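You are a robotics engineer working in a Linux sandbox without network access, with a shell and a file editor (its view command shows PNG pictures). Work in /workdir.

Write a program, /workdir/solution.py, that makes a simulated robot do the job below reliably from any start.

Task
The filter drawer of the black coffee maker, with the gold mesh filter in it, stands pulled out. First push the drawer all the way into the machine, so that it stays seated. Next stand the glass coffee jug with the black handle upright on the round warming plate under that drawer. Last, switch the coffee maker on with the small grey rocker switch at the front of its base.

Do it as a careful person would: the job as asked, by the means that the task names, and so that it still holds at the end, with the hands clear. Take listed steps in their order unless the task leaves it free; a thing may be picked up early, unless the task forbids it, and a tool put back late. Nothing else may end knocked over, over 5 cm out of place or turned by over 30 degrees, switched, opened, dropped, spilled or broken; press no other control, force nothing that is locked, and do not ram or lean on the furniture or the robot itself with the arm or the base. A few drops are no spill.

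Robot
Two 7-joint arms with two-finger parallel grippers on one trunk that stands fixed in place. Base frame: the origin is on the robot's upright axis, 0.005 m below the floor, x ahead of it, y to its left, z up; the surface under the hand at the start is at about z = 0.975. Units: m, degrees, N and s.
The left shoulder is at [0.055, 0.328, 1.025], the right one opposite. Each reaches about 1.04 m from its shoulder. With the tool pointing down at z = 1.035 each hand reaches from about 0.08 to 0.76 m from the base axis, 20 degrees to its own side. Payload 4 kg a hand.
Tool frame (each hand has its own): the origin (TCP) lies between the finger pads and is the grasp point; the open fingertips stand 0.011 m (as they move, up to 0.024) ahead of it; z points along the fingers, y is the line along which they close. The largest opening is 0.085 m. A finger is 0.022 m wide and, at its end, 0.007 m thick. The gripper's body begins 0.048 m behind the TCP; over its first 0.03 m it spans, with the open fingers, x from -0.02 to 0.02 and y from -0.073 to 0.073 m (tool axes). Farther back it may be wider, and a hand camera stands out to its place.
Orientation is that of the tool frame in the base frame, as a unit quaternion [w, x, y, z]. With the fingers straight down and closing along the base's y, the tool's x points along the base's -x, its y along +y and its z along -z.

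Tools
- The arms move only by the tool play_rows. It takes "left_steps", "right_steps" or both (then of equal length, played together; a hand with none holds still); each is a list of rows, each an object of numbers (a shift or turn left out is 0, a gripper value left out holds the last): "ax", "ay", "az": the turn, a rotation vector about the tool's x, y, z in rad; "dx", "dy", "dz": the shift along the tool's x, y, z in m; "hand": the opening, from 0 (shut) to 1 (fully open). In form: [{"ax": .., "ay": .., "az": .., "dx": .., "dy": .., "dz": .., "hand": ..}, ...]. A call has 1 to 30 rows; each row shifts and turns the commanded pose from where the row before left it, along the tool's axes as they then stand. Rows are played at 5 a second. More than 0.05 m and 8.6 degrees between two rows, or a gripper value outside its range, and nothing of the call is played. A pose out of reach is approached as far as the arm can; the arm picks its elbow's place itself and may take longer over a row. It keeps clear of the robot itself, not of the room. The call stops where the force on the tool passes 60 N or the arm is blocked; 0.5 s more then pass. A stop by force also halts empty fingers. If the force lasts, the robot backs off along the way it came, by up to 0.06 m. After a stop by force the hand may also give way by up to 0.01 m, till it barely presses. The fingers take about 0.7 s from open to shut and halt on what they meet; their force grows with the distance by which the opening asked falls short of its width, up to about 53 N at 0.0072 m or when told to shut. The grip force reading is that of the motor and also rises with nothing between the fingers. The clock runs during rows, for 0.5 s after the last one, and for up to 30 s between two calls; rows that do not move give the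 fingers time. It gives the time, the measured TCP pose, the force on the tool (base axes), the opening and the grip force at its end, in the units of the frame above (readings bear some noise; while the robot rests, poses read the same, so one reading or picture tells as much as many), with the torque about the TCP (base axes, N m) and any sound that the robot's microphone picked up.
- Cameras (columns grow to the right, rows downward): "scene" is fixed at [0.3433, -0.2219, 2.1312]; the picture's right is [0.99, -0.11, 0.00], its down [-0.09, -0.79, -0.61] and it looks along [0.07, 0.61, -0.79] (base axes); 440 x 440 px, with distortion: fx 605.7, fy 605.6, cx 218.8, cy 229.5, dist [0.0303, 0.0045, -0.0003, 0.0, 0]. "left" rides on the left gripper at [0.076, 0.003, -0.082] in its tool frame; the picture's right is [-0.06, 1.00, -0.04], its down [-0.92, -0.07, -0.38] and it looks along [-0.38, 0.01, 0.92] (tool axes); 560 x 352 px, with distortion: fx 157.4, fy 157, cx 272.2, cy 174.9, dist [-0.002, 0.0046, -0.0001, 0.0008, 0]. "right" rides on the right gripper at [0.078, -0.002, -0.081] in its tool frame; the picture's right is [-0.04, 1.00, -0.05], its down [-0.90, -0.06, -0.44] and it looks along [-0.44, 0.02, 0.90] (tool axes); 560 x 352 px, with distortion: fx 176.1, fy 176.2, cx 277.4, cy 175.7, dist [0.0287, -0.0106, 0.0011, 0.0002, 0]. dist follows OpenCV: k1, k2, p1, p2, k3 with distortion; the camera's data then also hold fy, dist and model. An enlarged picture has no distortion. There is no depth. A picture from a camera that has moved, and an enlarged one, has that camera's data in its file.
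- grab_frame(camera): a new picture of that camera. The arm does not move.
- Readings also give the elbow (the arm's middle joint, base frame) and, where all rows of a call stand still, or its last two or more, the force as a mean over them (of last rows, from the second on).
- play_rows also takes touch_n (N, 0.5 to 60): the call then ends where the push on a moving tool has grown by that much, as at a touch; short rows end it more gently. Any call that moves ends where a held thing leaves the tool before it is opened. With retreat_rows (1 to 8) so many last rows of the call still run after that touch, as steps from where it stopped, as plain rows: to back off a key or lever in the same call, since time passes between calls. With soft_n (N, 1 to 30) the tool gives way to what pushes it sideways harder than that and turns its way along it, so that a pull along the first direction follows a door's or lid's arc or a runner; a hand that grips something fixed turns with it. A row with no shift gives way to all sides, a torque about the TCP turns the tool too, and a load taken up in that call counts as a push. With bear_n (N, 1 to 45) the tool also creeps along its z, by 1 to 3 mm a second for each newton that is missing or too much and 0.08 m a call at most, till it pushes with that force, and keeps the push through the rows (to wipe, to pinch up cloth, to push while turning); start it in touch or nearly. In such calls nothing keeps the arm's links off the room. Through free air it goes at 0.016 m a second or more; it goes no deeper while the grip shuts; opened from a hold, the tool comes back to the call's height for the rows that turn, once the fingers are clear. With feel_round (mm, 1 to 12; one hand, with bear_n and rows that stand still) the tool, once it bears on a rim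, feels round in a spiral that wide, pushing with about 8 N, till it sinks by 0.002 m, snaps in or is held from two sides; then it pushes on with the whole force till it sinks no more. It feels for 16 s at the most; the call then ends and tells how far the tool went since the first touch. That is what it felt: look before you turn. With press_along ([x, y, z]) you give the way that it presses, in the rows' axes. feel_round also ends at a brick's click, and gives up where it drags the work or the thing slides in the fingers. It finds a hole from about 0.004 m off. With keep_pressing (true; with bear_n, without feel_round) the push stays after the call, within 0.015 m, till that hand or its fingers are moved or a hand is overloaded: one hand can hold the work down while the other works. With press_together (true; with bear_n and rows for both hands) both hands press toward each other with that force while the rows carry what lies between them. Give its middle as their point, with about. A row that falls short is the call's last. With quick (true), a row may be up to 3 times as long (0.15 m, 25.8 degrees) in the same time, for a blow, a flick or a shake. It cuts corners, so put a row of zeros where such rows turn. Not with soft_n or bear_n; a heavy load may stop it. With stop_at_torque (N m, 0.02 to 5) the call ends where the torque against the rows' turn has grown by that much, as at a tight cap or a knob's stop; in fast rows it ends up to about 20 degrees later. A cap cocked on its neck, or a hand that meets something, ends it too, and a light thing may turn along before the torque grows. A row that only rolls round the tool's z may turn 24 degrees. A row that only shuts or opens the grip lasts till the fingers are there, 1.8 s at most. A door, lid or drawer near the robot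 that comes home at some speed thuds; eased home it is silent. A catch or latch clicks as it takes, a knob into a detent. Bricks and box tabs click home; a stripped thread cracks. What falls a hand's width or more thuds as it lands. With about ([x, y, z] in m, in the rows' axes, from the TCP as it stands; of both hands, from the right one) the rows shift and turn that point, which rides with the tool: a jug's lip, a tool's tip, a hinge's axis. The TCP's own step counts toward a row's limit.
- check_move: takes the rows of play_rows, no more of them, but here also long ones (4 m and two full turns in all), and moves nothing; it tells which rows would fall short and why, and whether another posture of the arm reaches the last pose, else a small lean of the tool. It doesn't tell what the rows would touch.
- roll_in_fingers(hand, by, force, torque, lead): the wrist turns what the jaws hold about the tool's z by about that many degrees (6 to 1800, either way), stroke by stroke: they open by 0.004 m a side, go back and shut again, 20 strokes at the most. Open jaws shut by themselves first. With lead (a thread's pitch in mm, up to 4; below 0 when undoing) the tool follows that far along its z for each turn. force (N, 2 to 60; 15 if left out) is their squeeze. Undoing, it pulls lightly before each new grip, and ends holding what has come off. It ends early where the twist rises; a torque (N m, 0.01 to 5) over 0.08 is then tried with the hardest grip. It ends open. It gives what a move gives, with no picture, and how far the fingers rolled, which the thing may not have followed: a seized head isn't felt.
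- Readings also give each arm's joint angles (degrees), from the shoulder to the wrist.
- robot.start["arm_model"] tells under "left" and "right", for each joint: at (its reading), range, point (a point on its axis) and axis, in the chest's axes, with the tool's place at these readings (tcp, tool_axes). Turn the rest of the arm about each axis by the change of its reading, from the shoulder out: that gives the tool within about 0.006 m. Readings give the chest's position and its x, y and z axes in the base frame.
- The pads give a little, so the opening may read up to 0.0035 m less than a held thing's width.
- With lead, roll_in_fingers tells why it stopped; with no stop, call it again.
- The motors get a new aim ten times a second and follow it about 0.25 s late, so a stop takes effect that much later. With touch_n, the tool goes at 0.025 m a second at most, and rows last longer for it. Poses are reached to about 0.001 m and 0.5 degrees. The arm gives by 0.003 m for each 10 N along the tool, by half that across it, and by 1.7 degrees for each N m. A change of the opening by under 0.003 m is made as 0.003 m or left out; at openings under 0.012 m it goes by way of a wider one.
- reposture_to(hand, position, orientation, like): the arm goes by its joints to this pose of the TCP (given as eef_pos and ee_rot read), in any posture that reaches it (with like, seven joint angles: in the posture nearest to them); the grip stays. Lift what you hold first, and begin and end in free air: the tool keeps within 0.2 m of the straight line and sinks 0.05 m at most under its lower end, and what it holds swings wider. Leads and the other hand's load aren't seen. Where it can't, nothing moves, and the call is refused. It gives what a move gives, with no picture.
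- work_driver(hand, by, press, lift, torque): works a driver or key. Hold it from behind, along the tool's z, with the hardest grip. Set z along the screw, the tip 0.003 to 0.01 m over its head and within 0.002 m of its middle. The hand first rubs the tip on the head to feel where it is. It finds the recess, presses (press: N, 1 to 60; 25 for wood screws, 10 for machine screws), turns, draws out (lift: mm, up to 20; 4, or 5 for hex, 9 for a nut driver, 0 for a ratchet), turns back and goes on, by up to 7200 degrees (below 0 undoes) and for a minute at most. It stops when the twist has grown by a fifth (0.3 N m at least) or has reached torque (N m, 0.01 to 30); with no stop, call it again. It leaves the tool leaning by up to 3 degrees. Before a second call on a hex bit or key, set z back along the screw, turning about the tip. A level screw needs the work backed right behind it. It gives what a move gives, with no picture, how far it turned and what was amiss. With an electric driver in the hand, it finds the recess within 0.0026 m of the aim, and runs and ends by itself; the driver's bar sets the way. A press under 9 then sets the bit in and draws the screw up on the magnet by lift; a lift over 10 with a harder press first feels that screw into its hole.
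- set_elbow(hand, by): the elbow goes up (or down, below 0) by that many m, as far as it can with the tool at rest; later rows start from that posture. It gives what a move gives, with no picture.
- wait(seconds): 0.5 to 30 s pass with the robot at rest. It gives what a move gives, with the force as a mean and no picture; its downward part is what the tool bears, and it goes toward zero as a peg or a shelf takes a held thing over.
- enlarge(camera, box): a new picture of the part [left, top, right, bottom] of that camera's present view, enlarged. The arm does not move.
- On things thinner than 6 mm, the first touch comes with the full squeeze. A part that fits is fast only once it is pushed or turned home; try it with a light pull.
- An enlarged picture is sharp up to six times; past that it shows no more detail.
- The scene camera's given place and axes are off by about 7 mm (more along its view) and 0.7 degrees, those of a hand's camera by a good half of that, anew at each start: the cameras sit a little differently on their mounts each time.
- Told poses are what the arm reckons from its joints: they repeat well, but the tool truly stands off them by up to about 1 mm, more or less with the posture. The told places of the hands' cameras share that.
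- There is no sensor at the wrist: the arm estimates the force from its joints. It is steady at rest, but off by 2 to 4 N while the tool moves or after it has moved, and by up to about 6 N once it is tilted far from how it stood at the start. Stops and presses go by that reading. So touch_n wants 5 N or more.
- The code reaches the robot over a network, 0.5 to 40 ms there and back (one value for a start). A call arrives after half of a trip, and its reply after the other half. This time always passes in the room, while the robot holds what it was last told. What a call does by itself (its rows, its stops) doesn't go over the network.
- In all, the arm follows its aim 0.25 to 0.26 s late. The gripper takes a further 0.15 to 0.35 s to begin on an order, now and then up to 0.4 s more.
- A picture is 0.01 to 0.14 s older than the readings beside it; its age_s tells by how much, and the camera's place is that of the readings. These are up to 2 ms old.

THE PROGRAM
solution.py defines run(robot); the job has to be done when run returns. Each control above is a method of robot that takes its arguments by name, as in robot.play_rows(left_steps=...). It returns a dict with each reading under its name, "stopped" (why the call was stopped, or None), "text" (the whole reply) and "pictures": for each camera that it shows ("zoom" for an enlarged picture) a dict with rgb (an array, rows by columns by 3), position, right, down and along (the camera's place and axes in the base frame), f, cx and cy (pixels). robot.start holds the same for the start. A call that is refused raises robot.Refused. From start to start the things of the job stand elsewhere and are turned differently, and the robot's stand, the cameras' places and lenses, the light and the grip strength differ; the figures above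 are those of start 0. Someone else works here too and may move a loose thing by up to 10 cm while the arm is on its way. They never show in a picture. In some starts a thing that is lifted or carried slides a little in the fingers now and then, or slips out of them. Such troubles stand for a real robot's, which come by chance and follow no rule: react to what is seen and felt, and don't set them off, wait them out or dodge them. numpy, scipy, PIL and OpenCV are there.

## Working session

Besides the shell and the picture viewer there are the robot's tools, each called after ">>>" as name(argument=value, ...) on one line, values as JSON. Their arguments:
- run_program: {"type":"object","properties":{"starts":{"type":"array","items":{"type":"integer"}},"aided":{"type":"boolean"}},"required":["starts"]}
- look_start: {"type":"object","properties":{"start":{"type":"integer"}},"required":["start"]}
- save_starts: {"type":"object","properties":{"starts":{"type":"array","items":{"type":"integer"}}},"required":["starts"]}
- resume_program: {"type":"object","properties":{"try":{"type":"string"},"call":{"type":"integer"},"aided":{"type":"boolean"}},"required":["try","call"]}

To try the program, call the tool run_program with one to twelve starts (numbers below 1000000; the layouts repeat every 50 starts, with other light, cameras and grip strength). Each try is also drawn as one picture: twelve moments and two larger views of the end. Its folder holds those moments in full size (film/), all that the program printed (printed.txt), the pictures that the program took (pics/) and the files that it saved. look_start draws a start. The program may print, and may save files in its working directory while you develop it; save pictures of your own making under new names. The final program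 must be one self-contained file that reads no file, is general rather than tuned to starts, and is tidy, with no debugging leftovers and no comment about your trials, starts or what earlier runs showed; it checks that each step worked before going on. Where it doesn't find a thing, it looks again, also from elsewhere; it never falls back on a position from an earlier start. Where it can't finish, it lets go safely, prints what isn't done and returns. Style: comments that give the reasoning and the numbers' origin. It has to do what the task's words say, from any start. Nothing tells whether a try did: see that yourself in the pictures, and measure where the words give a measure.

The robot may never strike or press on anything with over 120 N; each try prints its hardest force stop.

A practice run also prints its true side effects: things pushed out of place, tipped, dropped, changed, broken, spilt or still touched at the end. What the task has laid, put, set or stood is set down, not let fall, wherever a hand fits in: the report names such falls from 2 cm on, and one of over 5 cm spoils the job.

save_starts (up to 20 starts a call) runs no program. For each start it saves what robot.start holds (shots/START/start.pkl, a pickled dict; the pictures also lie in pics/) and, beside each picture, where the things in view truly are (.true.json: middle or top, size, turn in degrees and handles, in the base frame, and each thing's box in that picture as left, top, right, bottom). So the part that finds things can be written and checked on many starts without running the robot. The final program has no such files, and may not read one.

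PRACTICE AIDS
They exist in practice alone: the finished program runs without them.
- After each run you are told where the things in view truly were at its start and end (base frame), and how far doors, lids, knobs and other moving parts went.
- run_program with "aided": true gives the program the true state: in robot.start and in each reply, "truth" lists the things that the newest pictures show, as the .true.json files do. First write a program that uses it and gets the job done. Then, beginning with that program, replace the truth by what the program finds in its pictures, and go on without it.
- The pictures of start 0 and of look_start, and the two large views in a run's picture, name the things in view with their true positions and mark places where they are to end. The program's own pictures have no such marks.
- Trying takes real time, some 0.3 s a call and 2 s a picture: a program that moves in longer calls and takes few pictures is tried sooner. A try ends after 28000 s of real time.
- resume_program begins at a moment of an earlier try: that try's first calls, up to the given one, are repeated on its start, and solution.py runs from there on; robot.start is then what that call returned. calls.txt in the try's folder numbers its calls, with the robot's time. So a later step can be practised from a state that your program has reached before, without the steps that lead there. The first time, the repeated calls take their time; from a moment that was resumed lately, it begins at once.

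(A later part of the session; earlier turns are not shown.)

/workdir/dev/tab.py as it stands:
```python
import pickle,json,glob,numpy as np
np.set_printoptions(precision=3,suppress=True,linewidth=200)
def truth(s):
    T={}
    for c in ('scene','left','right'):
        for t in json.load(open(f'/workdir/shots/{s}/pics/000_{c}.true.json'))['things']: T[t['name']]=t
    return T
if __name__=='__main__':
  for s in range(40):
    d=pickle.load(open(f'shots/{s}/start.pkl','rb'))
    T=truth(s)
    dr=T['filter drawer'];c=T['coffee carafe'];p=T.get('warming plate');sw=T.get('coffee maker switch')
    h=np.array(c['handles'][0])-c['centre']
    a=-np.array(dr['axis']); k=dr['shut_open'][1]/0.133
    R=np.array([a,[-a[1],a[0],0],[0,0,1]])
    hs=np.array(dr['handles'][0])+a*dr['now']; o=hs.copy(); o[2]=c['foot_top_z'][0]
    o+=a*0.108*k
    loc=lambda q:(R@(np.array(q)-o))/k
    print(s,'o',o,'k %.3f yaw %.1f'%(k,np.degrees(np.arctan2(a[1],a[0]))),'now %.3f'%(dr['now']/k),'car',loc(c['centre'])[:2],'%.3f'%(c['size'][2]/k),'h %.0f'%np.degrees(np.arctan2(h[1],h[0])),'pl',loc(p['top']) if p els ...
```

```bash
cd /workdir && sed -i "s/,'pl',loc(p\['top'\]) if p else None,'fil',loc(T\['mesh coffee filter'\]\['centre'\])+\[dr\['now'\]\/k,0,0\],'lid',loc(T\['floral pot lid'\]\['centre'\])/,'sw',loc(sw['handles'][0]) if sw else None,sw and sw['now']/" dev/tab.py && python3 dev/tab.py
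```

```text
0 o [0.683 0.438 0.975] k 1.000 yaw -0.0 now 0.114 car [-0.306  0.034] 0.149 h -27 sw [-0.1   0.    0.02] -12.0 L [0.37 0.33 1.13] R [ 0.37 -0.34  1.13]
1 o [0.691 0.522 0.849] k 0.880 yaw 4.0 now 0.113 car [-0.274 -0.078] 0.150 h -165 sw [-0.101 -0.     0.02 ] -12.0 L [0.31 0.34 1.2 ] R [0.37 0.07 1.2 ]
2 o [0.767 0.384 0.959] k 0.985 yaw -5.1 now 0.112 car [-0.352 -0.018] 0.149 h 4 sw [-0.101  0.001  0.02 ] -12.0 L [0.37 0.34 1.13] R [ 0.37 -0.34  1.13]
3 o [0.754 0.377 0.866] k 0.902 yaw -5.1 now 0.127 car [-0.353  0.009] 0.149 h 160 sw [-0.101 -0.     0.02 ] -12.0 L [0.3  0.35 1.23] R [0.37 0.04 1.23]
4 o [0.736 0.378 0.988] k 1.015 yaw -5.1 now 0.119 car [-0.346 -0.062] 0.150 h -33 sw [-0.101  0.001  0.02 ] -12.0 L [0.37 0.34 1.13] R [ 0.37 -0.34  1.13]
5 o [0.631 0.52  0.891] k 0.910 yaw 6.3 now 0.128 car [-0.367  0.01 ] 0.149 h 126 sw [-0.1   -0.001  0.02 ] -12.0 L [0.22 0.31 1.25] R [ 0.37 -0.34  1.13]
6 o [0.718 0.481 0.857] k 0.880 yaw 5.1 now 0.122 car [-0.361  0.024] 0.149 h -137 sw [-0.101 -0.     0.02 ] -12.0 L [0.38 0.39 1.21] R [0.38 0.01 1.21]
7 o [0.786 0.424 0.856] k 0.880 yaw -4.6 now 0.122 car [-0.308 -0.007] 0.150 h -122 sw [-0.101  0.     0.019] -12.0 L [0.25 0.39 1.24] R [0.37 0.04 1.21]
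8 o [0.71  0.443 0.987] k 1.008 yaw 0.6 now 0.124 car [-0.222 -0.031] 0.149 h 153 sw [-0.1    0.001  0.02 ] -12.0 L [0.37 0.34 1.13] R [ 0.37 -0.34  1.13]
9 o [0.687 0.512 0.964] k 0.985 yaw 4.0 now 0.121 car [-0.347 -0.005] 0.149 h -81 sw None None L [0.37 0.34 1.13] R [ 0.37 -0.34  1.13]
10 o [0.693 0.422 0.862] k 0.880 yaw 1.7 now 0.117 car [-0.174 -0.   ] 0.150 h -102 sw [-0.1   -0.     0.019] -12.0 L [0.26 0.38 1.22] R [0.38 0.01 1.22]
11 o [0.768 0.449 0.972] k 0.992 yaw -1.7 now 0.122 car [-0.191 -0.062] 0.149 h 7 sw [-0.1   -0.     0.019] -12.0 L [0.37 0.33 1.13] R [ 0.5  -0.34  1.13]
12 o [0.692 0.399 0.857] k 0.880 yaw -0.6 now 0.113 car [-0.342 -0.009] 0.149 h -66 sw [-0.1    0.001  0.019] -12.0 L [0.38 0.39 1.21] R [0.37 0.03 1.21]
13 o [0.775 0.444 0.983] k 1.008 yaw -1.7 now 0.128 car [-0.241  0.008] 0.149 h 14 sw [-0.1   0.    0.02] -12.0 L [0.37 0.34 1.13] R [ 0.37 -0.34  1.13]
14 o [0.744 0.369 0.846] k 0.880 yaw -5.7 now 0.117 car [-0.222  0.022] 0.149 h 16 sw [-0.101 -0.     0.02 ] -12.0 L [0.27 0.37 1.22] R [0.38 0.03 1.2 ]
15 o [0.663 0.483 0.97 ] k 0.992 yaw 2.9 now 0.128 car [-0.231 -0.013] 0.149 h 140 sw None None L [0.37 0.34 1.13] R [ 0.37 -0.34  1.13]
16 o [0.671 0.499 0.863] k 0.880 yaw 2.9 now 0.128 car [-0.379  0.005] 0.150 h -62 sw [-0.1   -0.001  0.02 ] -12.0 L [0.31 0.34 1.22] R [0.38 0.02 1.22]
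17 o [0.704 0.479 0.859] k 0.895 yaw 5.7 now 0.114 car [-0.195 -0.005] 0.149 h 79 sw [-0.101  0.     0.019] -12.0 L [0.31 0.34 1.22] R [0.38 0.01 1.22]
18 o [0.745 0.383 0.978] k 1.000 yaw -6.9 now 0.120 car [-0.283  0.004] 0.150 h 20 sw [-0.099  0.     0.02 ] -12.0 L [0.37 0.34 1.13] R [ 0.37 -0.34  1.13]
19 o [0.702 0.541 0.837] k 0.865 yaw 4.6 now 0.128 car [-0.231  0.011] 0.150 h 122 sw [-0.101  0.001  0.021] -12.0 L [0.33 0.43 1.19] R [0.46 0.02 1.19]
20 o [0.724 0.437 0.866] k 0.895 yaw -0.6 now 0.119 car [-0.232 -0.041] 0.149 h 115 sw [-0.1   0.    0.02] -12.0 L [0.31 0.34 1.22] R [0.38 0.01 1.23]
21 o [0.8   0.388 0.895] k 0.917 yaw -1.1 now 0.117 car [-0.217 -0.017] 0.149 h -19 sw [-0.1   -0.001  0.02 ] -12.0 L [0.32 0.33 1.26] R [ 0.37 -0.34  1.13]
22 o [0.805 0.355 0.894] k 0.910 yaw -3.4 now 0.128 car [-0.35  -0.032] 0.149 h 37 sw [-0.101 -0.001  0.02 ] -12.0 L [0.26 0.38 1.26] R [ 0.37 -0.34  1.13]
23 o [0.806 0.37  0.878] k 0.895 yaw -2.3 now 0.128 car [-0.32  0.02] 0.150 h 164 sw [-0.1    0.001  0.019] -12.0 L [0.25 0.38 1.24] R [ 0.37 -0.34  1.13]
24 o [0.679 0.44  0.864] k 0.880 yaw -0.6 now 0.123 car [-0.278 -0.055] 0.150 h -101 sw [-0.1    0.     0.019] -12.0 L [0.34 0.43 1.22] R [0.38 0.03 1.22]
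25 o [0.727 0.422 0.969] k 0.985 yaw -0.0 now 0.117 car [-0.243  0.   ] 0.149 h 172 sw [-0.099  0.001  0.019] -12.0 L [0.37 0.34 1.13] R [ 0.37 -0.33  1.13]
26 o [0.798 0.4   0.851] k 0.865 yaw -5.1 now 0.115 car [-0.295 -0.009] 0.149 h -95 sw [-0.101 -0.001  0.02 ] -12.0 L [0.26 0.38 1.23] R [0.37 0.04 1.2 ]
27 o [0.756 0.387 0.883] k 0.902 yaw -4.6 now 0.119 car [-0.28  -0.022] 0.150 h 29 sw [-0.101  0.     0.02 ] -12.0 L [0.26 0.38 1.25] R [ 0.5  -0.34  1.13]
28 o [0.764 0.401 0.878] k 0.895 yaw -1.1 now 0.128 car [-0.228 -0.065] 0.150 h -18 sw [-0.1   -0.001  0.02 ] -12.0 L [0.25 0.38 1.24] R [0.38 0.   1.24]
29 o [0.659 0.488 0.892] k 0.910 yaw 5.1 now 0.114 car [-0.224 -0.001] 0.149 h -30 sw [-0.101  0.     0.02 ] -12.0 L [0.22 0.3  1.26] R [ 0.37 -0.34  1.13]
30 o [0.802 0.36  0.884] k 0.910 yaw -5.7 now 0.130 car [-0.372  0.007] 0.148 h 92 sw [-0.102  0.001  0.02 ] -12.0 L [0.31 0.34 1.27] R [ 0.37 -0.34  1.13]
31 o [0.73  0.427 0.985] k 1.008 yaw -1.1 now 0.125 car [-0.226 -0.022] 0.149 h 101 sw [-0.101 -0.     0.02 ] -12.0 L [0.37 0.34 1.13] R [ 0.37 -0.34  1.13]
32 o [0.661 0.516 0.861] k 0.895 yaw 4.6 now 0.113 car [-0.296 -0.017] 0.150 h -35 sw [-0.101  0.     0.02 ] -12.0 L [0.33 0.43 1.22] R [0.37 0.05 1.22]
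33 o [0.778 0.385 0.86 ] k 0.880 yaw -5.8 now 0.123 car [-0.289  0.036] 0.149 h 0 sw [-0.098 -0.     0.02 ] -12.0 L [0.33 0.43 1.22] R [0.38 0.01 1.21]
34 o [0.708 0.493 0.862] k 0.895 yaw 5.1 now 0.130 car [-0.284 -0.046] 0.149 h 174 sw [-0.102 -0.     0.02 ] -12.0 L [0.31 0.45 1.22] R [0.37 0.03 1.22]
35 o [0.673 0.441 0.885] k 0.902 yaw -0.0 now 0.133 car [-0.223 -0.023] 0.150 h 96 sw [-0.1    0.001  0.02 ] -12.0 L [0.26 0.38 1.25] R [ 0.37 -0.34  1.13]
36 o [0.712 0.412 0.884] k 0.917 yaw -2.3 now 0.128 car [-0.341 -0.048] 0.149 h -58 sw [-0.101 -0.     0.02 ] -12.0 L [0.27 0.37 1.25] R [ 0.37 -0.34  1.13]
37 o [ 0.975 -0.234  0.976] k 1.000 yaw -39.3 now 0.128 car [-0.352 -0.01 ] 0.149 h -145 sw [-0.098 -0.001  0.02 ] -12.0 L [0.49 0.23 1.13] R [ 0.37 -0.34  1.13]
38 o [0.715 0.507 0.963] k 0.985 yaw 5.1 now 0.115 car [-0.237  0.053] 0.149 h 173 sw None None L [0.37 0.34 1.13] R [ 0.37 -0.34  1.13]
39 o [0.659 0.51  0.886] k 0.917 yaw 4.6 now 0.123 car [-0.204  0.037] 0.149 h 69 sw [-0.1   0.    0.02] -12.0 L [0.27 0.38 1.25] R [ 0.37 -0.34  1.13]
```

```bash
cd /workdir && python3 - <<'E'
import cv2,numpy as np
for k in range(1):
    ims=[cv2.imread(f'/workdir/shots/{s}/pics/000_left.png') for s in range(k*12,k*12+12)]
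    print([i.shape for i in ims])
    ims=[(255*(i/255.)**0.6).astype(np.uint8) for i in ims]
    cv2.imwrite(f'/workdir/dev/sheetL{k}.png',np.vstack([np.hstack(ims[r*3:r*3+3]) for r in range(4)]))
E
```

```text
[(352, 560, 3), (352, 560, 3), (352, 560, 3), (352, 560, 3), (352, 560, 3), (352, 560, 3), (352, 560, 3), (352, 560, 3), (352, 560, 3), (352, 560, 3), (352, 560, 3), (352, 560, 3)]
```

View /workdir/dev/sheetL0.png

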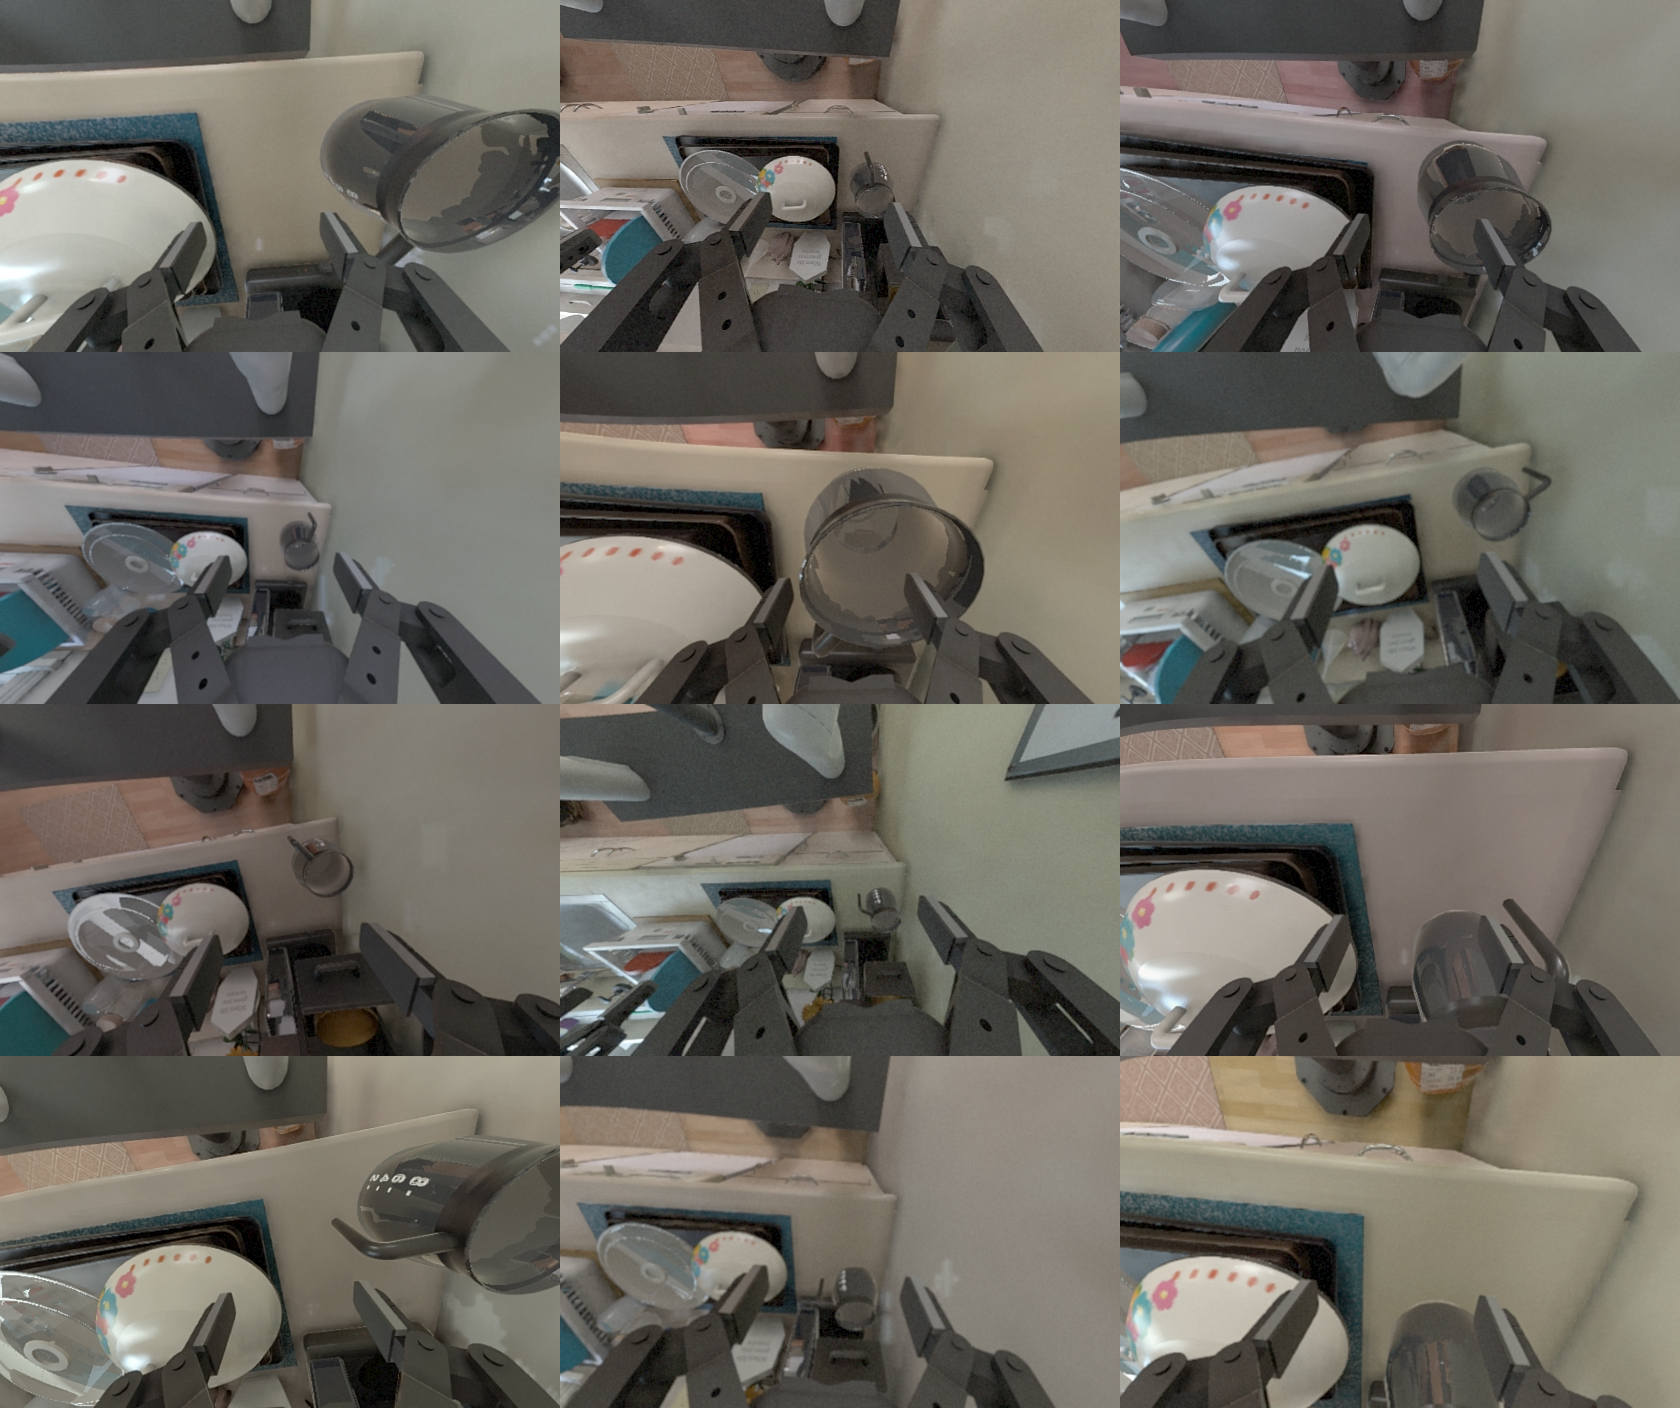

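```bash
cd /workdir && python3 - <<'E'
import cv2,numpy as np,pickle
ims=[cv2.imread(f'/workdir/shots/37/pics/000_{c}.png') for c in ('scene','left','right')]
ims=[(255*(i/255.)**0.6).astype(np.uint8) for i in ims]
a=cv2.resize(ims[0],(704,704))
cv2.imwrite('/workdir/dev/v.png',np.hstack([a,np.vstack(ims[1:])]))
print(pickle.load(open('shots/37/start.pkl','rb'))['text'])
import sys; sys.path.insert(0,'dev')
from tab import truth
for k,v in truth(37).items(): print(v)
E
```

```text
clock: 0.0
left_eef_pos: [0.4853, 0.2269, 1.1292]
left_ee_rot: [0.0, 0.0, 1.0, 0.0]
left_contact_force: [0.0, 0.0, 0.0]
left_wrist_torque: [0.0, 0.0, 0.0]
left_gripper_width: 0.0853
left_grip_force: 0.2
left_joint angles: [-6.4, 19.7, -30.6, 70.0, 9.9, 92.8, 157.8]
left_elbow: [0.197, 0.3521, 1.4221]
right_eef_pos: [0.3739, -0.3356, 1.129]
right_ee_rot: [0.0, 0.001, 1.0, 0.0]
right_contact_force: [0.0, 0.0, 0.0]
right_wrist_torque: [0.0, 0.0, 0.0]
right_gripper_width: 0.0853
right_grip_force: 0.0
right_joint angles: [115.0, -40.1, 61.6, 92.7, 36.0, 105.5, 130.8]
right_elbow: [0.181, -0.568, 1.3499]
chest position: [0.0, 0.0002, 1.0248]
chest axes: [[1.0, 0.0, 0.0], [0.0, 1.0, 0.0], [0.0, 0.0, 1.0]]
{'name': 'filter drawer', 'centre': [0.858, -0.139, 1.232], 'handles': [[0.794, -0.086, 1.255]], 'moves': 'slides', 'axis': [-0.77, 0.63, 0.0], 'now': 0.1277, 'shut_open': [0.0, 0.133]}
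{'name': 'coffee carafe', 'centre': [0.695, -0.018, 1.051], 'size': [0.134, 0.181, 0.149], 'yaw': -55.0, 'tilt': 0, 'foot_top_z': [0.976, 1.125], 'handles': [[0.629, -0.064, 1.059]], 'box': [445, 343, 502, 375]}
{'name': 'coffee maker switch', 'centre': [0.902, -0.176, 0.997], 'handles': [[0.899, -0.173, 0.996]], 'moves': 'turns', 'axis': [0.63, 0.77, 0.0], 'pivot': [0.904, -0.177, 0.997], 'now': -12.0, 'shut_open': [-12.0, 12.0]}
{'name': 'baking sheet', 'centre': [0.535, -0.441, 0.993], 'size': [0.478, 0.322, 0.023], 'yaw': -131.0, 'tilt': 0, 'foot_top_z': [0.981, 1.004], 'box': [52, 59, 363, 291]}
{'name': 'glass turntable plate', 'centre': [0.468, -0.523, 1.037], 'size': [0.292, 0.292, 0.011], 'yaw': -129.0, 'tilt': 0, 'foot_top_z': [1.032, 1.043], 'box': [-42, 123, 248, 321]}
{'name': 'floral pot lid', 'centre': [0.608, -0.328, 1.084], 'size': [0.251, 0.251, 0.095], 'yaw': -129.0, 'tilt': 4, 'foot_top_z': [1.027, 1.14], 'handles': [[0.609, -0.325, 1.123]], 'box': [190, 253, 360, 371]}
{'name': 'drying mat', 'centre': [0.537, -0.479, 0.979], 'size': [0.586, 0.397, 0.005], 'yaw': -129.0, 'tilt': 0, 'foot_top_z': [0.976, 0.981], 'box': [-39, -21, 348, 251]}
{'name': 'dishwasher latch', 'centre': [0.165, -0.58, 0.856], 'handles': [[0.133, -0.553, 0.843]], 'moves': 'slides', 'axis': [-0.63, -0.77, 0.0], 'now': 0.0, 'shut_open': [0.0, 0.059], 'box': [120, -37, 144, -11]}
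```

View /workdir/dev/v.png

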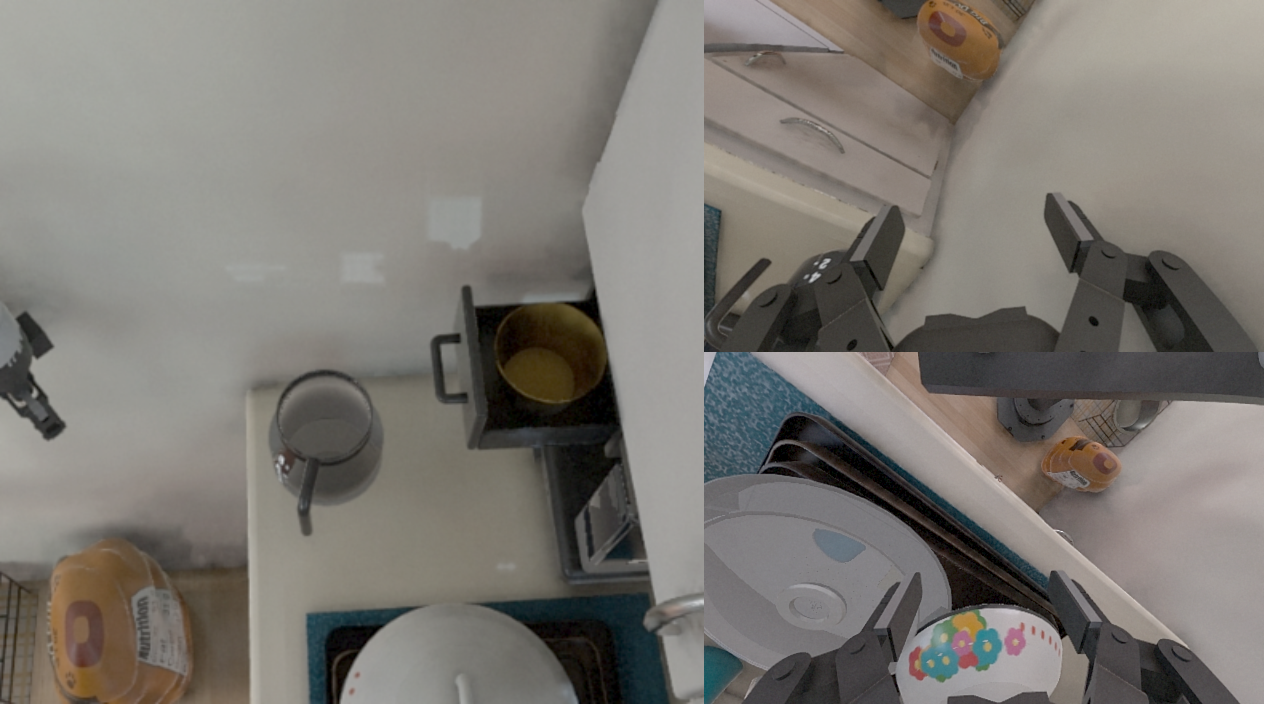

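```bash
cd /workdir && cat > dev/base0.py <<'E'
import numpy as np, cv2, pickle, os, sys, time
from scipy.spatial.transform import Rotation as Rot
np.set_printoptions(precision=4,suppress=True,linewidth=200)
def Rz(a): return Rot.from_euler('z',a,degrees=True).as_matrix()
def Ry(a): return Rot.from_euler('y',a,degrees=True).as_matrix()
def tool(yaw,pitch,roll=0): return Rz(yaw)@Ry(90+pitch)@Rz(roll)
class Arm:
    def __init__(s,robot,side): s.r=robot; s.side=side; s.last=robot.start; s.log=[]
    def get(s,k): return np.array(s.last[s.side+'_'+k],float)
    @property
    def p(s): return s.get('eef_pos')
    @property
    def R(s): return Rot.from_quat(s.get('ee_rot'),scalar_first=True).as_matrix()
    def move(s,p,R=None,hand=None,step=0.04,**kw):
        p0,R0=s.p,s.R
        if R is None: R=R0
        rv=Rot.from_matrix(R0.T@R).as_rotvec()
        n=int(max(1,np.ceil(np.linalg.norm(p-p0)/step),np.ceil(np.degrees(np.linalg.norm(rv))/8)))
        rows=[]
        for i in range(n):
            Ri=R0@Rot.from_rotvec(rv*i/n).as_matrix()
            d=Ri.T@(p-p0)/n
            row=dict(zip(('dx','dy','dz','ax','ay','az'),map(float,np.r_[d,rv/n])))
            if hand is not None: row['hand']=hand
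            rows.append(row)
        for i in range(0,n,30):
            s.last=s.r.play_rows(**{s.side+'_steps':rows[i:i+30]},**kw)
            if s.last['stopped']: break
        print('move',p,'->',s.p,'rot err %.1f'%np.degrees(Rot.from_matrix(R.T@s.R).magnitude()),s.get('joint angles'),'F',s.get('contact_force'),'w',s.get('gripper_width'),s.last['stopped'])
        return s.last
    def shot(s,name,cam=None,box=None):
        cam=cam or s.side
        r=s.r.enlarge(camera=cam,box=box) if box else s.r.grab_frame(camera=cam)
        s.log.append((name,r,s.p,s.R)); return r
def frame(truth):
    T={t['name']:t for t in (truth['things'] if isinstance(truth,dict) else truth)}
    dr=T['filter drawer'];c=T['coffee carafe']
    a=-np.array(dr['axis']);a/=np.linalg.norm(a); k=dr['shut_open'][1]/0.133
    o=np.array(dr['handles'][0])+a*(dr['now']+0.108*k); o[2]=c['foot_top_z'][0]
    yaw=np.degrees(np.arctan2(a[1],a[0]))
    return T,o,yaw,k
E
cat dev/base0.py > solution.py; cat >> solution.py <<'E'
def run(robot):
    print(os.getcwd(),sys.path,os.path.exists('/workdir/dev/base0.py'),[x for x in dir(robot) if not x.startswith('_')])
    T,o,yaw,k=frame(robot.start['truth'])
    W=lambda x,y,z:o+Rz(yaw)@np.array([x,y,z])*k
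    a=Arm(robot,'left')
    t=time.time()
    r=a.move(a.p+[0,0,0.1]); print(r['text'],list(r['pictures']),time.time()-t)
    t=time.time()
    r=a.shot('up'); print(r['text'],list(r.keys()),time.time()-t)
    a.move(W(-0.33,-0.04,0.27),tool(yaw,50)); a.shot('a')
    a.move(W(-0.33,-0.02,0.3),tool(yaw,30)); a.shot('b')
    t=time.time()
    r=a.shot('bz',box=[180,60,380,260]); print(r['text'],{k:(v if k!='rgb' else v.shape) for k,v in r['pictures']['zoom'].items()},time.time()-t)
    r=a.shot('sc','scene',box=[200,150,400,350]); print(r['text'],{k:(v if k!='rgb' else v.shape) for k,v in r['pictures']['zoom'].items()})
    r=a.shot('sc2','scene')
    now=T['filter drawer']['now']/k
    a.move(W(-0.108-now-0.05,0,0.285),tool(yaw,30),hand=0); a.shot('c')
    r=a.move(W(-0.108-0.01,0,0.285),tool(yaw,30),touch_n=40,step=0.01); print(r['text']); a.shot('d')
    a.move(W(-0.3,0,0.285),tool(yaw,30),hand=1); a.shot('e')
    r=a.shot('ez',box=[180,60,380,260])
    a.move(W(-0.17,0,0.25),tool(yaw,55),hand=1); a.shot('f')
    r=a.shot('fz',box=[160,30,400,200]); print(r['text'],{k:(v if k!='rgb' else v.shape) for k,v in r['pictures']['zoom'].items()})
    r=a.shot('sc3','scene',box=[200,150,400,350])
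    pickle.dump(a.log,open('log.pkl','wb'))
E
```

```text
(no output)
```

>>> run_program(starts=[25], aided=true)

```text
start 25: the program ran to its end; ended at 17 s after 20 calls; force stops 0; side effects: none; picture: runs/004_start25/film.png
truly, at the start (base frame, m): filter drawer middle [0.587, 0.423, 1.221], slid to 0.1156 (shut 0.0, open 0.131); coffee carafe middle [0.488, 0.422, 1.042], turned -98.0 degrees; coffee maker switch middle [0.633, 0.423, 0.989], turned to -12.0 degrees (shut -12.0, open 12.0); floral pot lid middle [0.504, 0.121, 1.074], turned -90.0 degrees; mesh coffee filter middle [0.609, 0.423, 1.237], turned -90.0 degrees; glass turntable plate middle [0.521, -0.119, 1.04], turned -90.0 degrees; dishwasher latch middle [0.326, -0.348, 0.85], slid to 0.0 (shut 0.0, open 0.058); glass turntable plate middle [0.521, -0.115, 1.028], turned -90.0 degrees; plastic bowl lid middle [0.709, -0.406, 1.108], turned 90.0 degrees; stemless wine glass middle [0.704, -0.283, 1.03], turned -90.0 degrees; water tank middle [0.73, 0.301, 1.11], turned -90.0 degrees; baking sheet middle [0.52, -0.018, 1.009], turned -88.0 degrees; dish rack middle [0.689, -0.523, 1.046], turned -90.0 degrees; drying mat middle [0.546, -0.037, 0.971], turned -90.0 degrees; baking sheet middle [0.52, -0.014, 0.997], turned -90.0 degrees; baking sheet middle [0.52, -0.01, 0.985], turned -92.0 degrees
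truly, at the end (base frame, m): filter drawer middle [0.72, 0.421, 1.221], slid to 0.0 (shut 0.0, open 0.131); coffee carafe middle [0.488, 0.422, 1.042], turned -98.0 degrees; warming plate top [0.745, 0.42, 1.011], turned -94.0 degrees; coffee maker switch middle [0.651, 0.426, 0.989], turned to -12.0 degrees (shut -12.0, open 12.0); water tank middle [0.739, 0.298, 1.11], turned -94.0 degrees; coffee maker middle [0.776, 0.38, 1.147], turned -94.0 degrees; glass turntable plate middle [0.521, -0.119, 1.04], turned -90.0 degrees; dishwasher latch middle [0.326, -0.348, 0.85], slid to 0.0 (shut 0.0, open 0.058); glass turntable plate middle [0.521, -0.115, 1.028], turned -90.0 degrees; plastic bowl lid middle [0.709, -0.406, 1.108], turned 90.0 degrees; floral pot lid middle [0.504, 0.121, 1.074], turned -90.0 degrees; stemless wine glass middle [0.704, -0.283, 1.03], turned -90.0 degrees; baking sheet middle [0.52, -0.018, 1.009], turned -88.0 degrees; dish rack middle [0.689, -0.523, 1.046], turned -90.0 degrees; drying mat middle [0.546, -0.037, 0.971], turned -90.0 degrees; baking sheet middle [0.52, -0.014, 0.997], turned -90.0 degrees
truly, parts that move: filter drawer slides from 0 (shut) to 131 (open) mm: 115.6 at the start, -0 to 115.6 on the way, 0 at the end; coffee maker switch turns from -12 (shut) to 12 (open) degrees: -12 at the start, -12 to -12 on the way, -12 at the end; dishwasher latch slides from 0 (shut) to 58 (open) mm: 0 at the start, 0 to 0 on the way, 0 at the end
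w 0.0851 None
move [0.4019 0.4023 1.2645] -> [0.4027 0.4022 1.2642] rot err 0.4 [ -71.4  -30.5   -9.4  114.   -59.6   70.4 -109.8] F [ 1.3  0.7 -3. ] w 0.0851 None
1.76 times; it has an f, cx and cy of its own {'position': array([0.2916, 0.402 , 1.235 ]), 'right': array([ 0.0644,  0.9958, -0.0654]), 'down': array([0.1063, 0.0583, 0.9926]), 'along': array([ 0.9923, -0.0709, -0.1021]), 'f': 269.6, 'cx': 287.2, 'cy': 201.1, 'age_s': 0.088, 'rgb': (350, 560, 3)} 0.5237133502960205
2.20 times; it has an f, cx and cy of its own {'position': array([ 0.4254, -0.1822,  2.1191]), 'right': array([ 0.9988, -0.0487,  0.    ]), 'down': array([-0.0396, -0.8127, -0.5813]), 'along': array([ 0.0283,  0.5806, -0.8137]), 'f': 1360.0, 'cx': 63.4, 'cy': 183.1, 'age_s': 0.094, 'rgb': (440, 440, 3)}
move [0.4558 0.422  1.2497] -> [0.4554 0.4215 1.249 ] rot err 0.4 [ -73.5  -24.3  -19.6  113.5  -62.9   60.2 -108.6] F [ 0.6  1.5 -2.5] w 0.0 None
move [0.6108 0.422  1.2497] -> [0.6092 0.4238 1.2517] rot err 0.4 [ -75.1   -1.6  -54.    98.3  -39.9   29.8 -134.3] F [-7.3  2.9  3.8] w 0.0 None
clock: 12.4
left_eef_pos: [0.6092, 0.4238, 1.2517]
left_ee_rot: [0.502, -0.001, 0.865, 0.003]
left_contact_force: [-7.3, 2.9, 3.8]
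left_wrist_torque: [-0.06, 0.2, -0.24]
left_gripper_width: 0.0
left_grip_force: 15.9
left_joint angles: [-75.1, -1.6, -54.0, 98.3, -39.9, 29.8, -134.3]
left_elbow: [0.0479, 0.315, 1.4451]
right_eef_pos: [0.3732, -0.3346, 1.1291]
right_ee_rot: [-0.002, 0.001, 1.0, 0.003]
right_contact_force: [0.7, 2.5, -0.3]
right_wrist_torque: [-0.43, 0.06, -0.03]
right_gripper_width: 0.0851
right_grip_force: 0.1
right_joint angles: [116.9, -42.1, 60.2, 92.6, 37.2, 107.3, 128.2]
right_elbow: [0.1928, -0.574, 1.341]
left joints allow a turn about the tool's z of: [310.0, -40.0]
chest position: [-0.0001, 0.0, 1.0248]
chest axes: [[1.0, 0.0, 0.0004], [0.0, 1.0, 0.0], [-0.0004, 0.0, 1.0]]
heard: thud
move [0.4315 0.422  1.2497] -> [0.4334 0.421  1.2486] rot err 0.4 [ -72.1  -25.7  -14.4  114.9  -62.3   64.  -106.4] F [ 0.7  0.1 -0.9] w 0.0851 None
move [0.5595 0.422  1.2152] -> [0.5598 0.4229 1.2147] rot err 0.3 [ -73.    10.   -68.    81.2    5.1   60.3 -173.1] F [ 1.1 -0.3  0. ] w 0.0851 None
2.09 times; it has an f, cx and cy of its own {'position': array([0.4469, 0.4221, 1.2352]), 'right': array([ 0.025 ,  0.9957, -0.0897]), 'down': array([0.5131, 0.0643, 0.8559]), 'along': array([ 0.858 , -0.0674, -0.5093]), 'f': 319.1, 'cx': 288.6, 'cy': 298.2, 'age_s': 0.083, 'rgb': (350, 560, 3)}
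```

```bash
cd /workdir && ls runs/004_start25 runs/004_start25/pics; cut -c1-400 runs/004_start25/printed.txt | head -50; cat runs/004_start25/calls.txt | cut -c1-200
```

```text
runs/004_start25:
calls.txt
film
film.png
log.pkl
pics
printed.txt
solution.py

runs/004_start25/pics:
000_left.json
000_left.png
000_right.json
000_right.png
000_scene.json
000_scene.png
002_left.json
002_left.png
004_left.json
004_left.png
006_left.json
006_left.png
007_zoom.json
007_zoom.png
008_zoom.json
008_zoom.png
009_scene.json
009_scene.png
011_left.json
011_left.png
014_left.json
014_left.png
016_left.json
016_left.png
017_zoom.json
017_zoom.png
019_left.json
019_left.png
020_zoom.json
020_zoom.png
021_zoom.json
021_zoom.png
move [0.3735 0.336  1.2292] -> [0.3733 0.3366 1.2296] rot err 0.1 [-116.7  -17.6  -82.3   69.5  -18.8  111.6 -152.5] F [ 0.9 -1.1 -1.6] w 0.0851 None
clock: 1.1
left_eef_pos: [0.3733, 0.3366, 1.2296]
left_ee_rot: [0.001, -0.001, 1.0, 0.001]
left_contact_force: [0.9, -1.1, -1.6]
left_wrist_torque: [0.15, 0.02, -0.18]
left_gripper_width: 0.0851
left_grip_force: 0.0
left_joint angles: [-116.7, -17.6, -82.3, 69.5, -18.8, 111.6, -152.5]
left_elbow: [0.1099, 0.2062, 1.4241]
right_eef_pos: [0.3736, -0.3346, 1.129]
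right_ee_rot: [-0.002, 0.001, 1.0, 0.003]
right_contact_force: [-0.3, -0.2, 0.1]
right_wrist_torque: [0.01, -0.04, 0.02]
right_gripper_width: 0.0851
right_grip_force: 0.1
right_joint angles: [116.9, -42.1, 60.2, 92.6, 37.2, 107.3, 128.2]
right_elbow: [0.1931, -0.5738, 1.341]
left joints allow a turn about the tool's z of: [340.0, -30.0]
chest position: [0.0002, 0.0, 1.0248]
chest axes: [[1.0, 0.0, 0.0], [0.0, 1.0, 0.0], [0.0, 0.0, 1.0]] [] 1.7952063083648682
taken ['stopped', 'text', 'taken', 'truth', 'pictures'] 0.603701114654541
move [0.4019 0.3826 1.2349] -> [0.4018 0.3821 1.2349] rot err 0.4 [ -78.7  -27.2  -24.7  101.   -43.4   79.1 -127.3] F [ 2.   0.1 -0.3] w 0.0851 None
move [0.4019 0.4023 1.2645] -> [0.4027 0.4022 1.2642] rot err 0.4 [ -71.4  -30.5   -9.4  114.   -59.6   70.4 -109.8] F [ 1.3  0.7 -3. ] w 0.0851 None
1.76 times; it has an f, cx and cy of its own {'position': array([0.2916, 0.402 , 1.235 ]), 'right': array([ 0.0644,  0.9958, -0.0654]), 'down': array([0.1063, 0.0583, 0.9926]), 'along': array([ 0.9923, -0.0709, -0.1021]), 'f': 269.6, 'cx': 287.2, 'cy': 201.1, 'age_s': 0.088, 'rgb': (350, 560, 3)} 0.5237133502960205
2.20 times; it has an f, cx and cy of its own {'position': array([ 0.4254, -0.1822,  2.1191]), 'right': array([ 0.9988, -0.0487,  0.    ]), 'down': array([-0.0396, -0.8127, -0.5813]), 'along': array([ 0.0283,  0.5806, -0.8137]), 'f': 1360.0, 'cx': 63.4, 'cy': 183.1, 'age_s': 0.094, 'rgb': (440, 440, 3)}
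move [0.4558 0.422  1.2497] -> [0.4554 0.4215 1.249 ] rot err 0.4 [ -73.5  -24.3  -19.6  113.5  -62.9   60.2 -108.6] F [ 0.6  1.5 -2.5] w 0.0 None
move [0.6108 0.422  1.2497] -> [0.6092 0.4238 1.2517] rot err 0.4 [ -75.1   -1.6  -54.    98.3  -39.9   29.8 -134.3] F [-7.3  2.9  3.8] w 0.0 None
clock: 12.4
left_eef_pos: [0.6092, 0.4238, 1.2517]
left_ee_rot: [0.502, -0.001, 0.865, 0.003]
left_contact_force: [-7.3, 2.9, 3.8]
left_wrist_torque: [-0.06, 0.2, -0.24]
left_gripper_width: 0.0
left_grip_force: 15.9
left_joint angles: [-75.1, -1.6, -54.0, 98.3, -39.9, 29.8, -134.3]
left_elbow: [0.0479, 0.315, 1.4451]
right_eef_pos: [0.3732, -0.3346, 1.1291]
right_ee_rot: [-0.002, 0.001, 1.0, 0.003]
right_contact_force: [0.7, 2.5, -0.3]
right_wrist_torque: [-0.43, 0.06, -0.03]
right_gripper_width: 0.0851
right_grip_force: 0.1
right_joint angles: [116.9, -42.1, 60.2, 92.6, 37.2, 107.3, 128.2]
right_elbow: [0.1928, -0.574, 1.341]
left joints allow a turn about the tool's z of: [310.0, -40.0]
chest position: [-0.0001, 0.0, 1.0248]
chest axes: [[1.0, 0.0, 0.0004], [0.0, 1.0, 0.0], [-0.0004, 0.0, 1.0]]
heard: thud
1 1.1 s play_rows
2 1.2 s grab_frame
3 2.8 s play_rows
4 2.9 s grab_frame
5 4.0 s play_rows
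6 4.0 s grab_frame
7 4.1 s enlarge
8 4.1 s enlarge
9 4.2 s grab_frame
10 5.6 s play_rows
11 5.6 s grab_frame
12 12.4 s play_rows
13 12.5 s grab_frame
14 14.2 s play_rows
15 14.2 s grab_frame
16 14.2 s enlarge
17 16.4 s play_rows
18 16.4 s grab_frame
19 16.5 s enlarge
20 16.5 s enlarge
```

View /workdir/runs/004_start25/film.png

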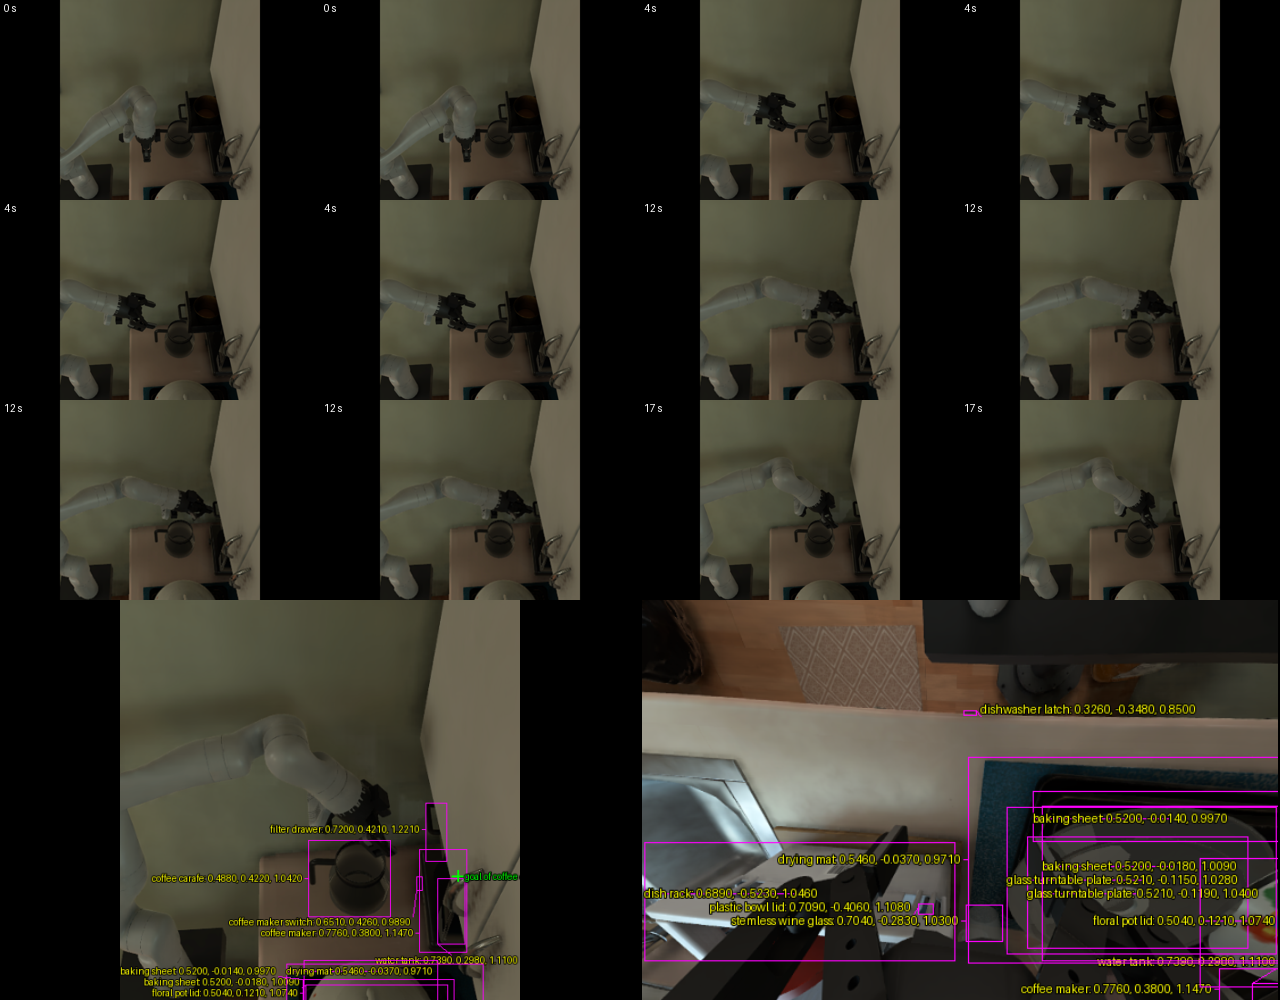

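```bash
cd /workdir && cat > dev/sheet.py <<'E'
import sys,cv2,numpy as np
# sheet.py out cols scale rot files...
out,cols,sc,rot=sys.argv[1],int(sys.argv[2]),float(sys.argv[3]),int(sys.argv[4])
ims=[]
for f in sys.argv[5:]:
    i=cv2.imread(f); i=(255*(i/255.)**0.6).astype(np.uint8)
    if rot and i.shape[0]!=i.shape[1]: i=i[::-1,::-1].copy()
    i=cv2.resize(i,None,fx=sc,fy=sc,interpolation=cv2.INTER_CUBIC if sc>1 else cv2.INTER_AREA)
    cv2.putText(i,'/'.join(f.split('/')[-3::2]),(3,14),0,0.45,(0,255,255),1); ims.append(i)
H=max(i.shape[0] for i in ims);W=max(i.shape[1] for i in ims)
S=np.zeros((H*-(-len(ims)//cols),W*cols,3),np.uint8)
for n,i in enumerate(ims): S[n//cols*H:n//cols*H+i.shape[0],n%cols*W:n%cols*W+i.shape[1]]=i
cv2.imwrite(out,S)
E
python3 dev/sheet.py dev/v.png 3 1.1 1 runs/004_start25/pics/0{04,06,07,11,14,16,17,19,20}*.png
```

```text
(no output)
```

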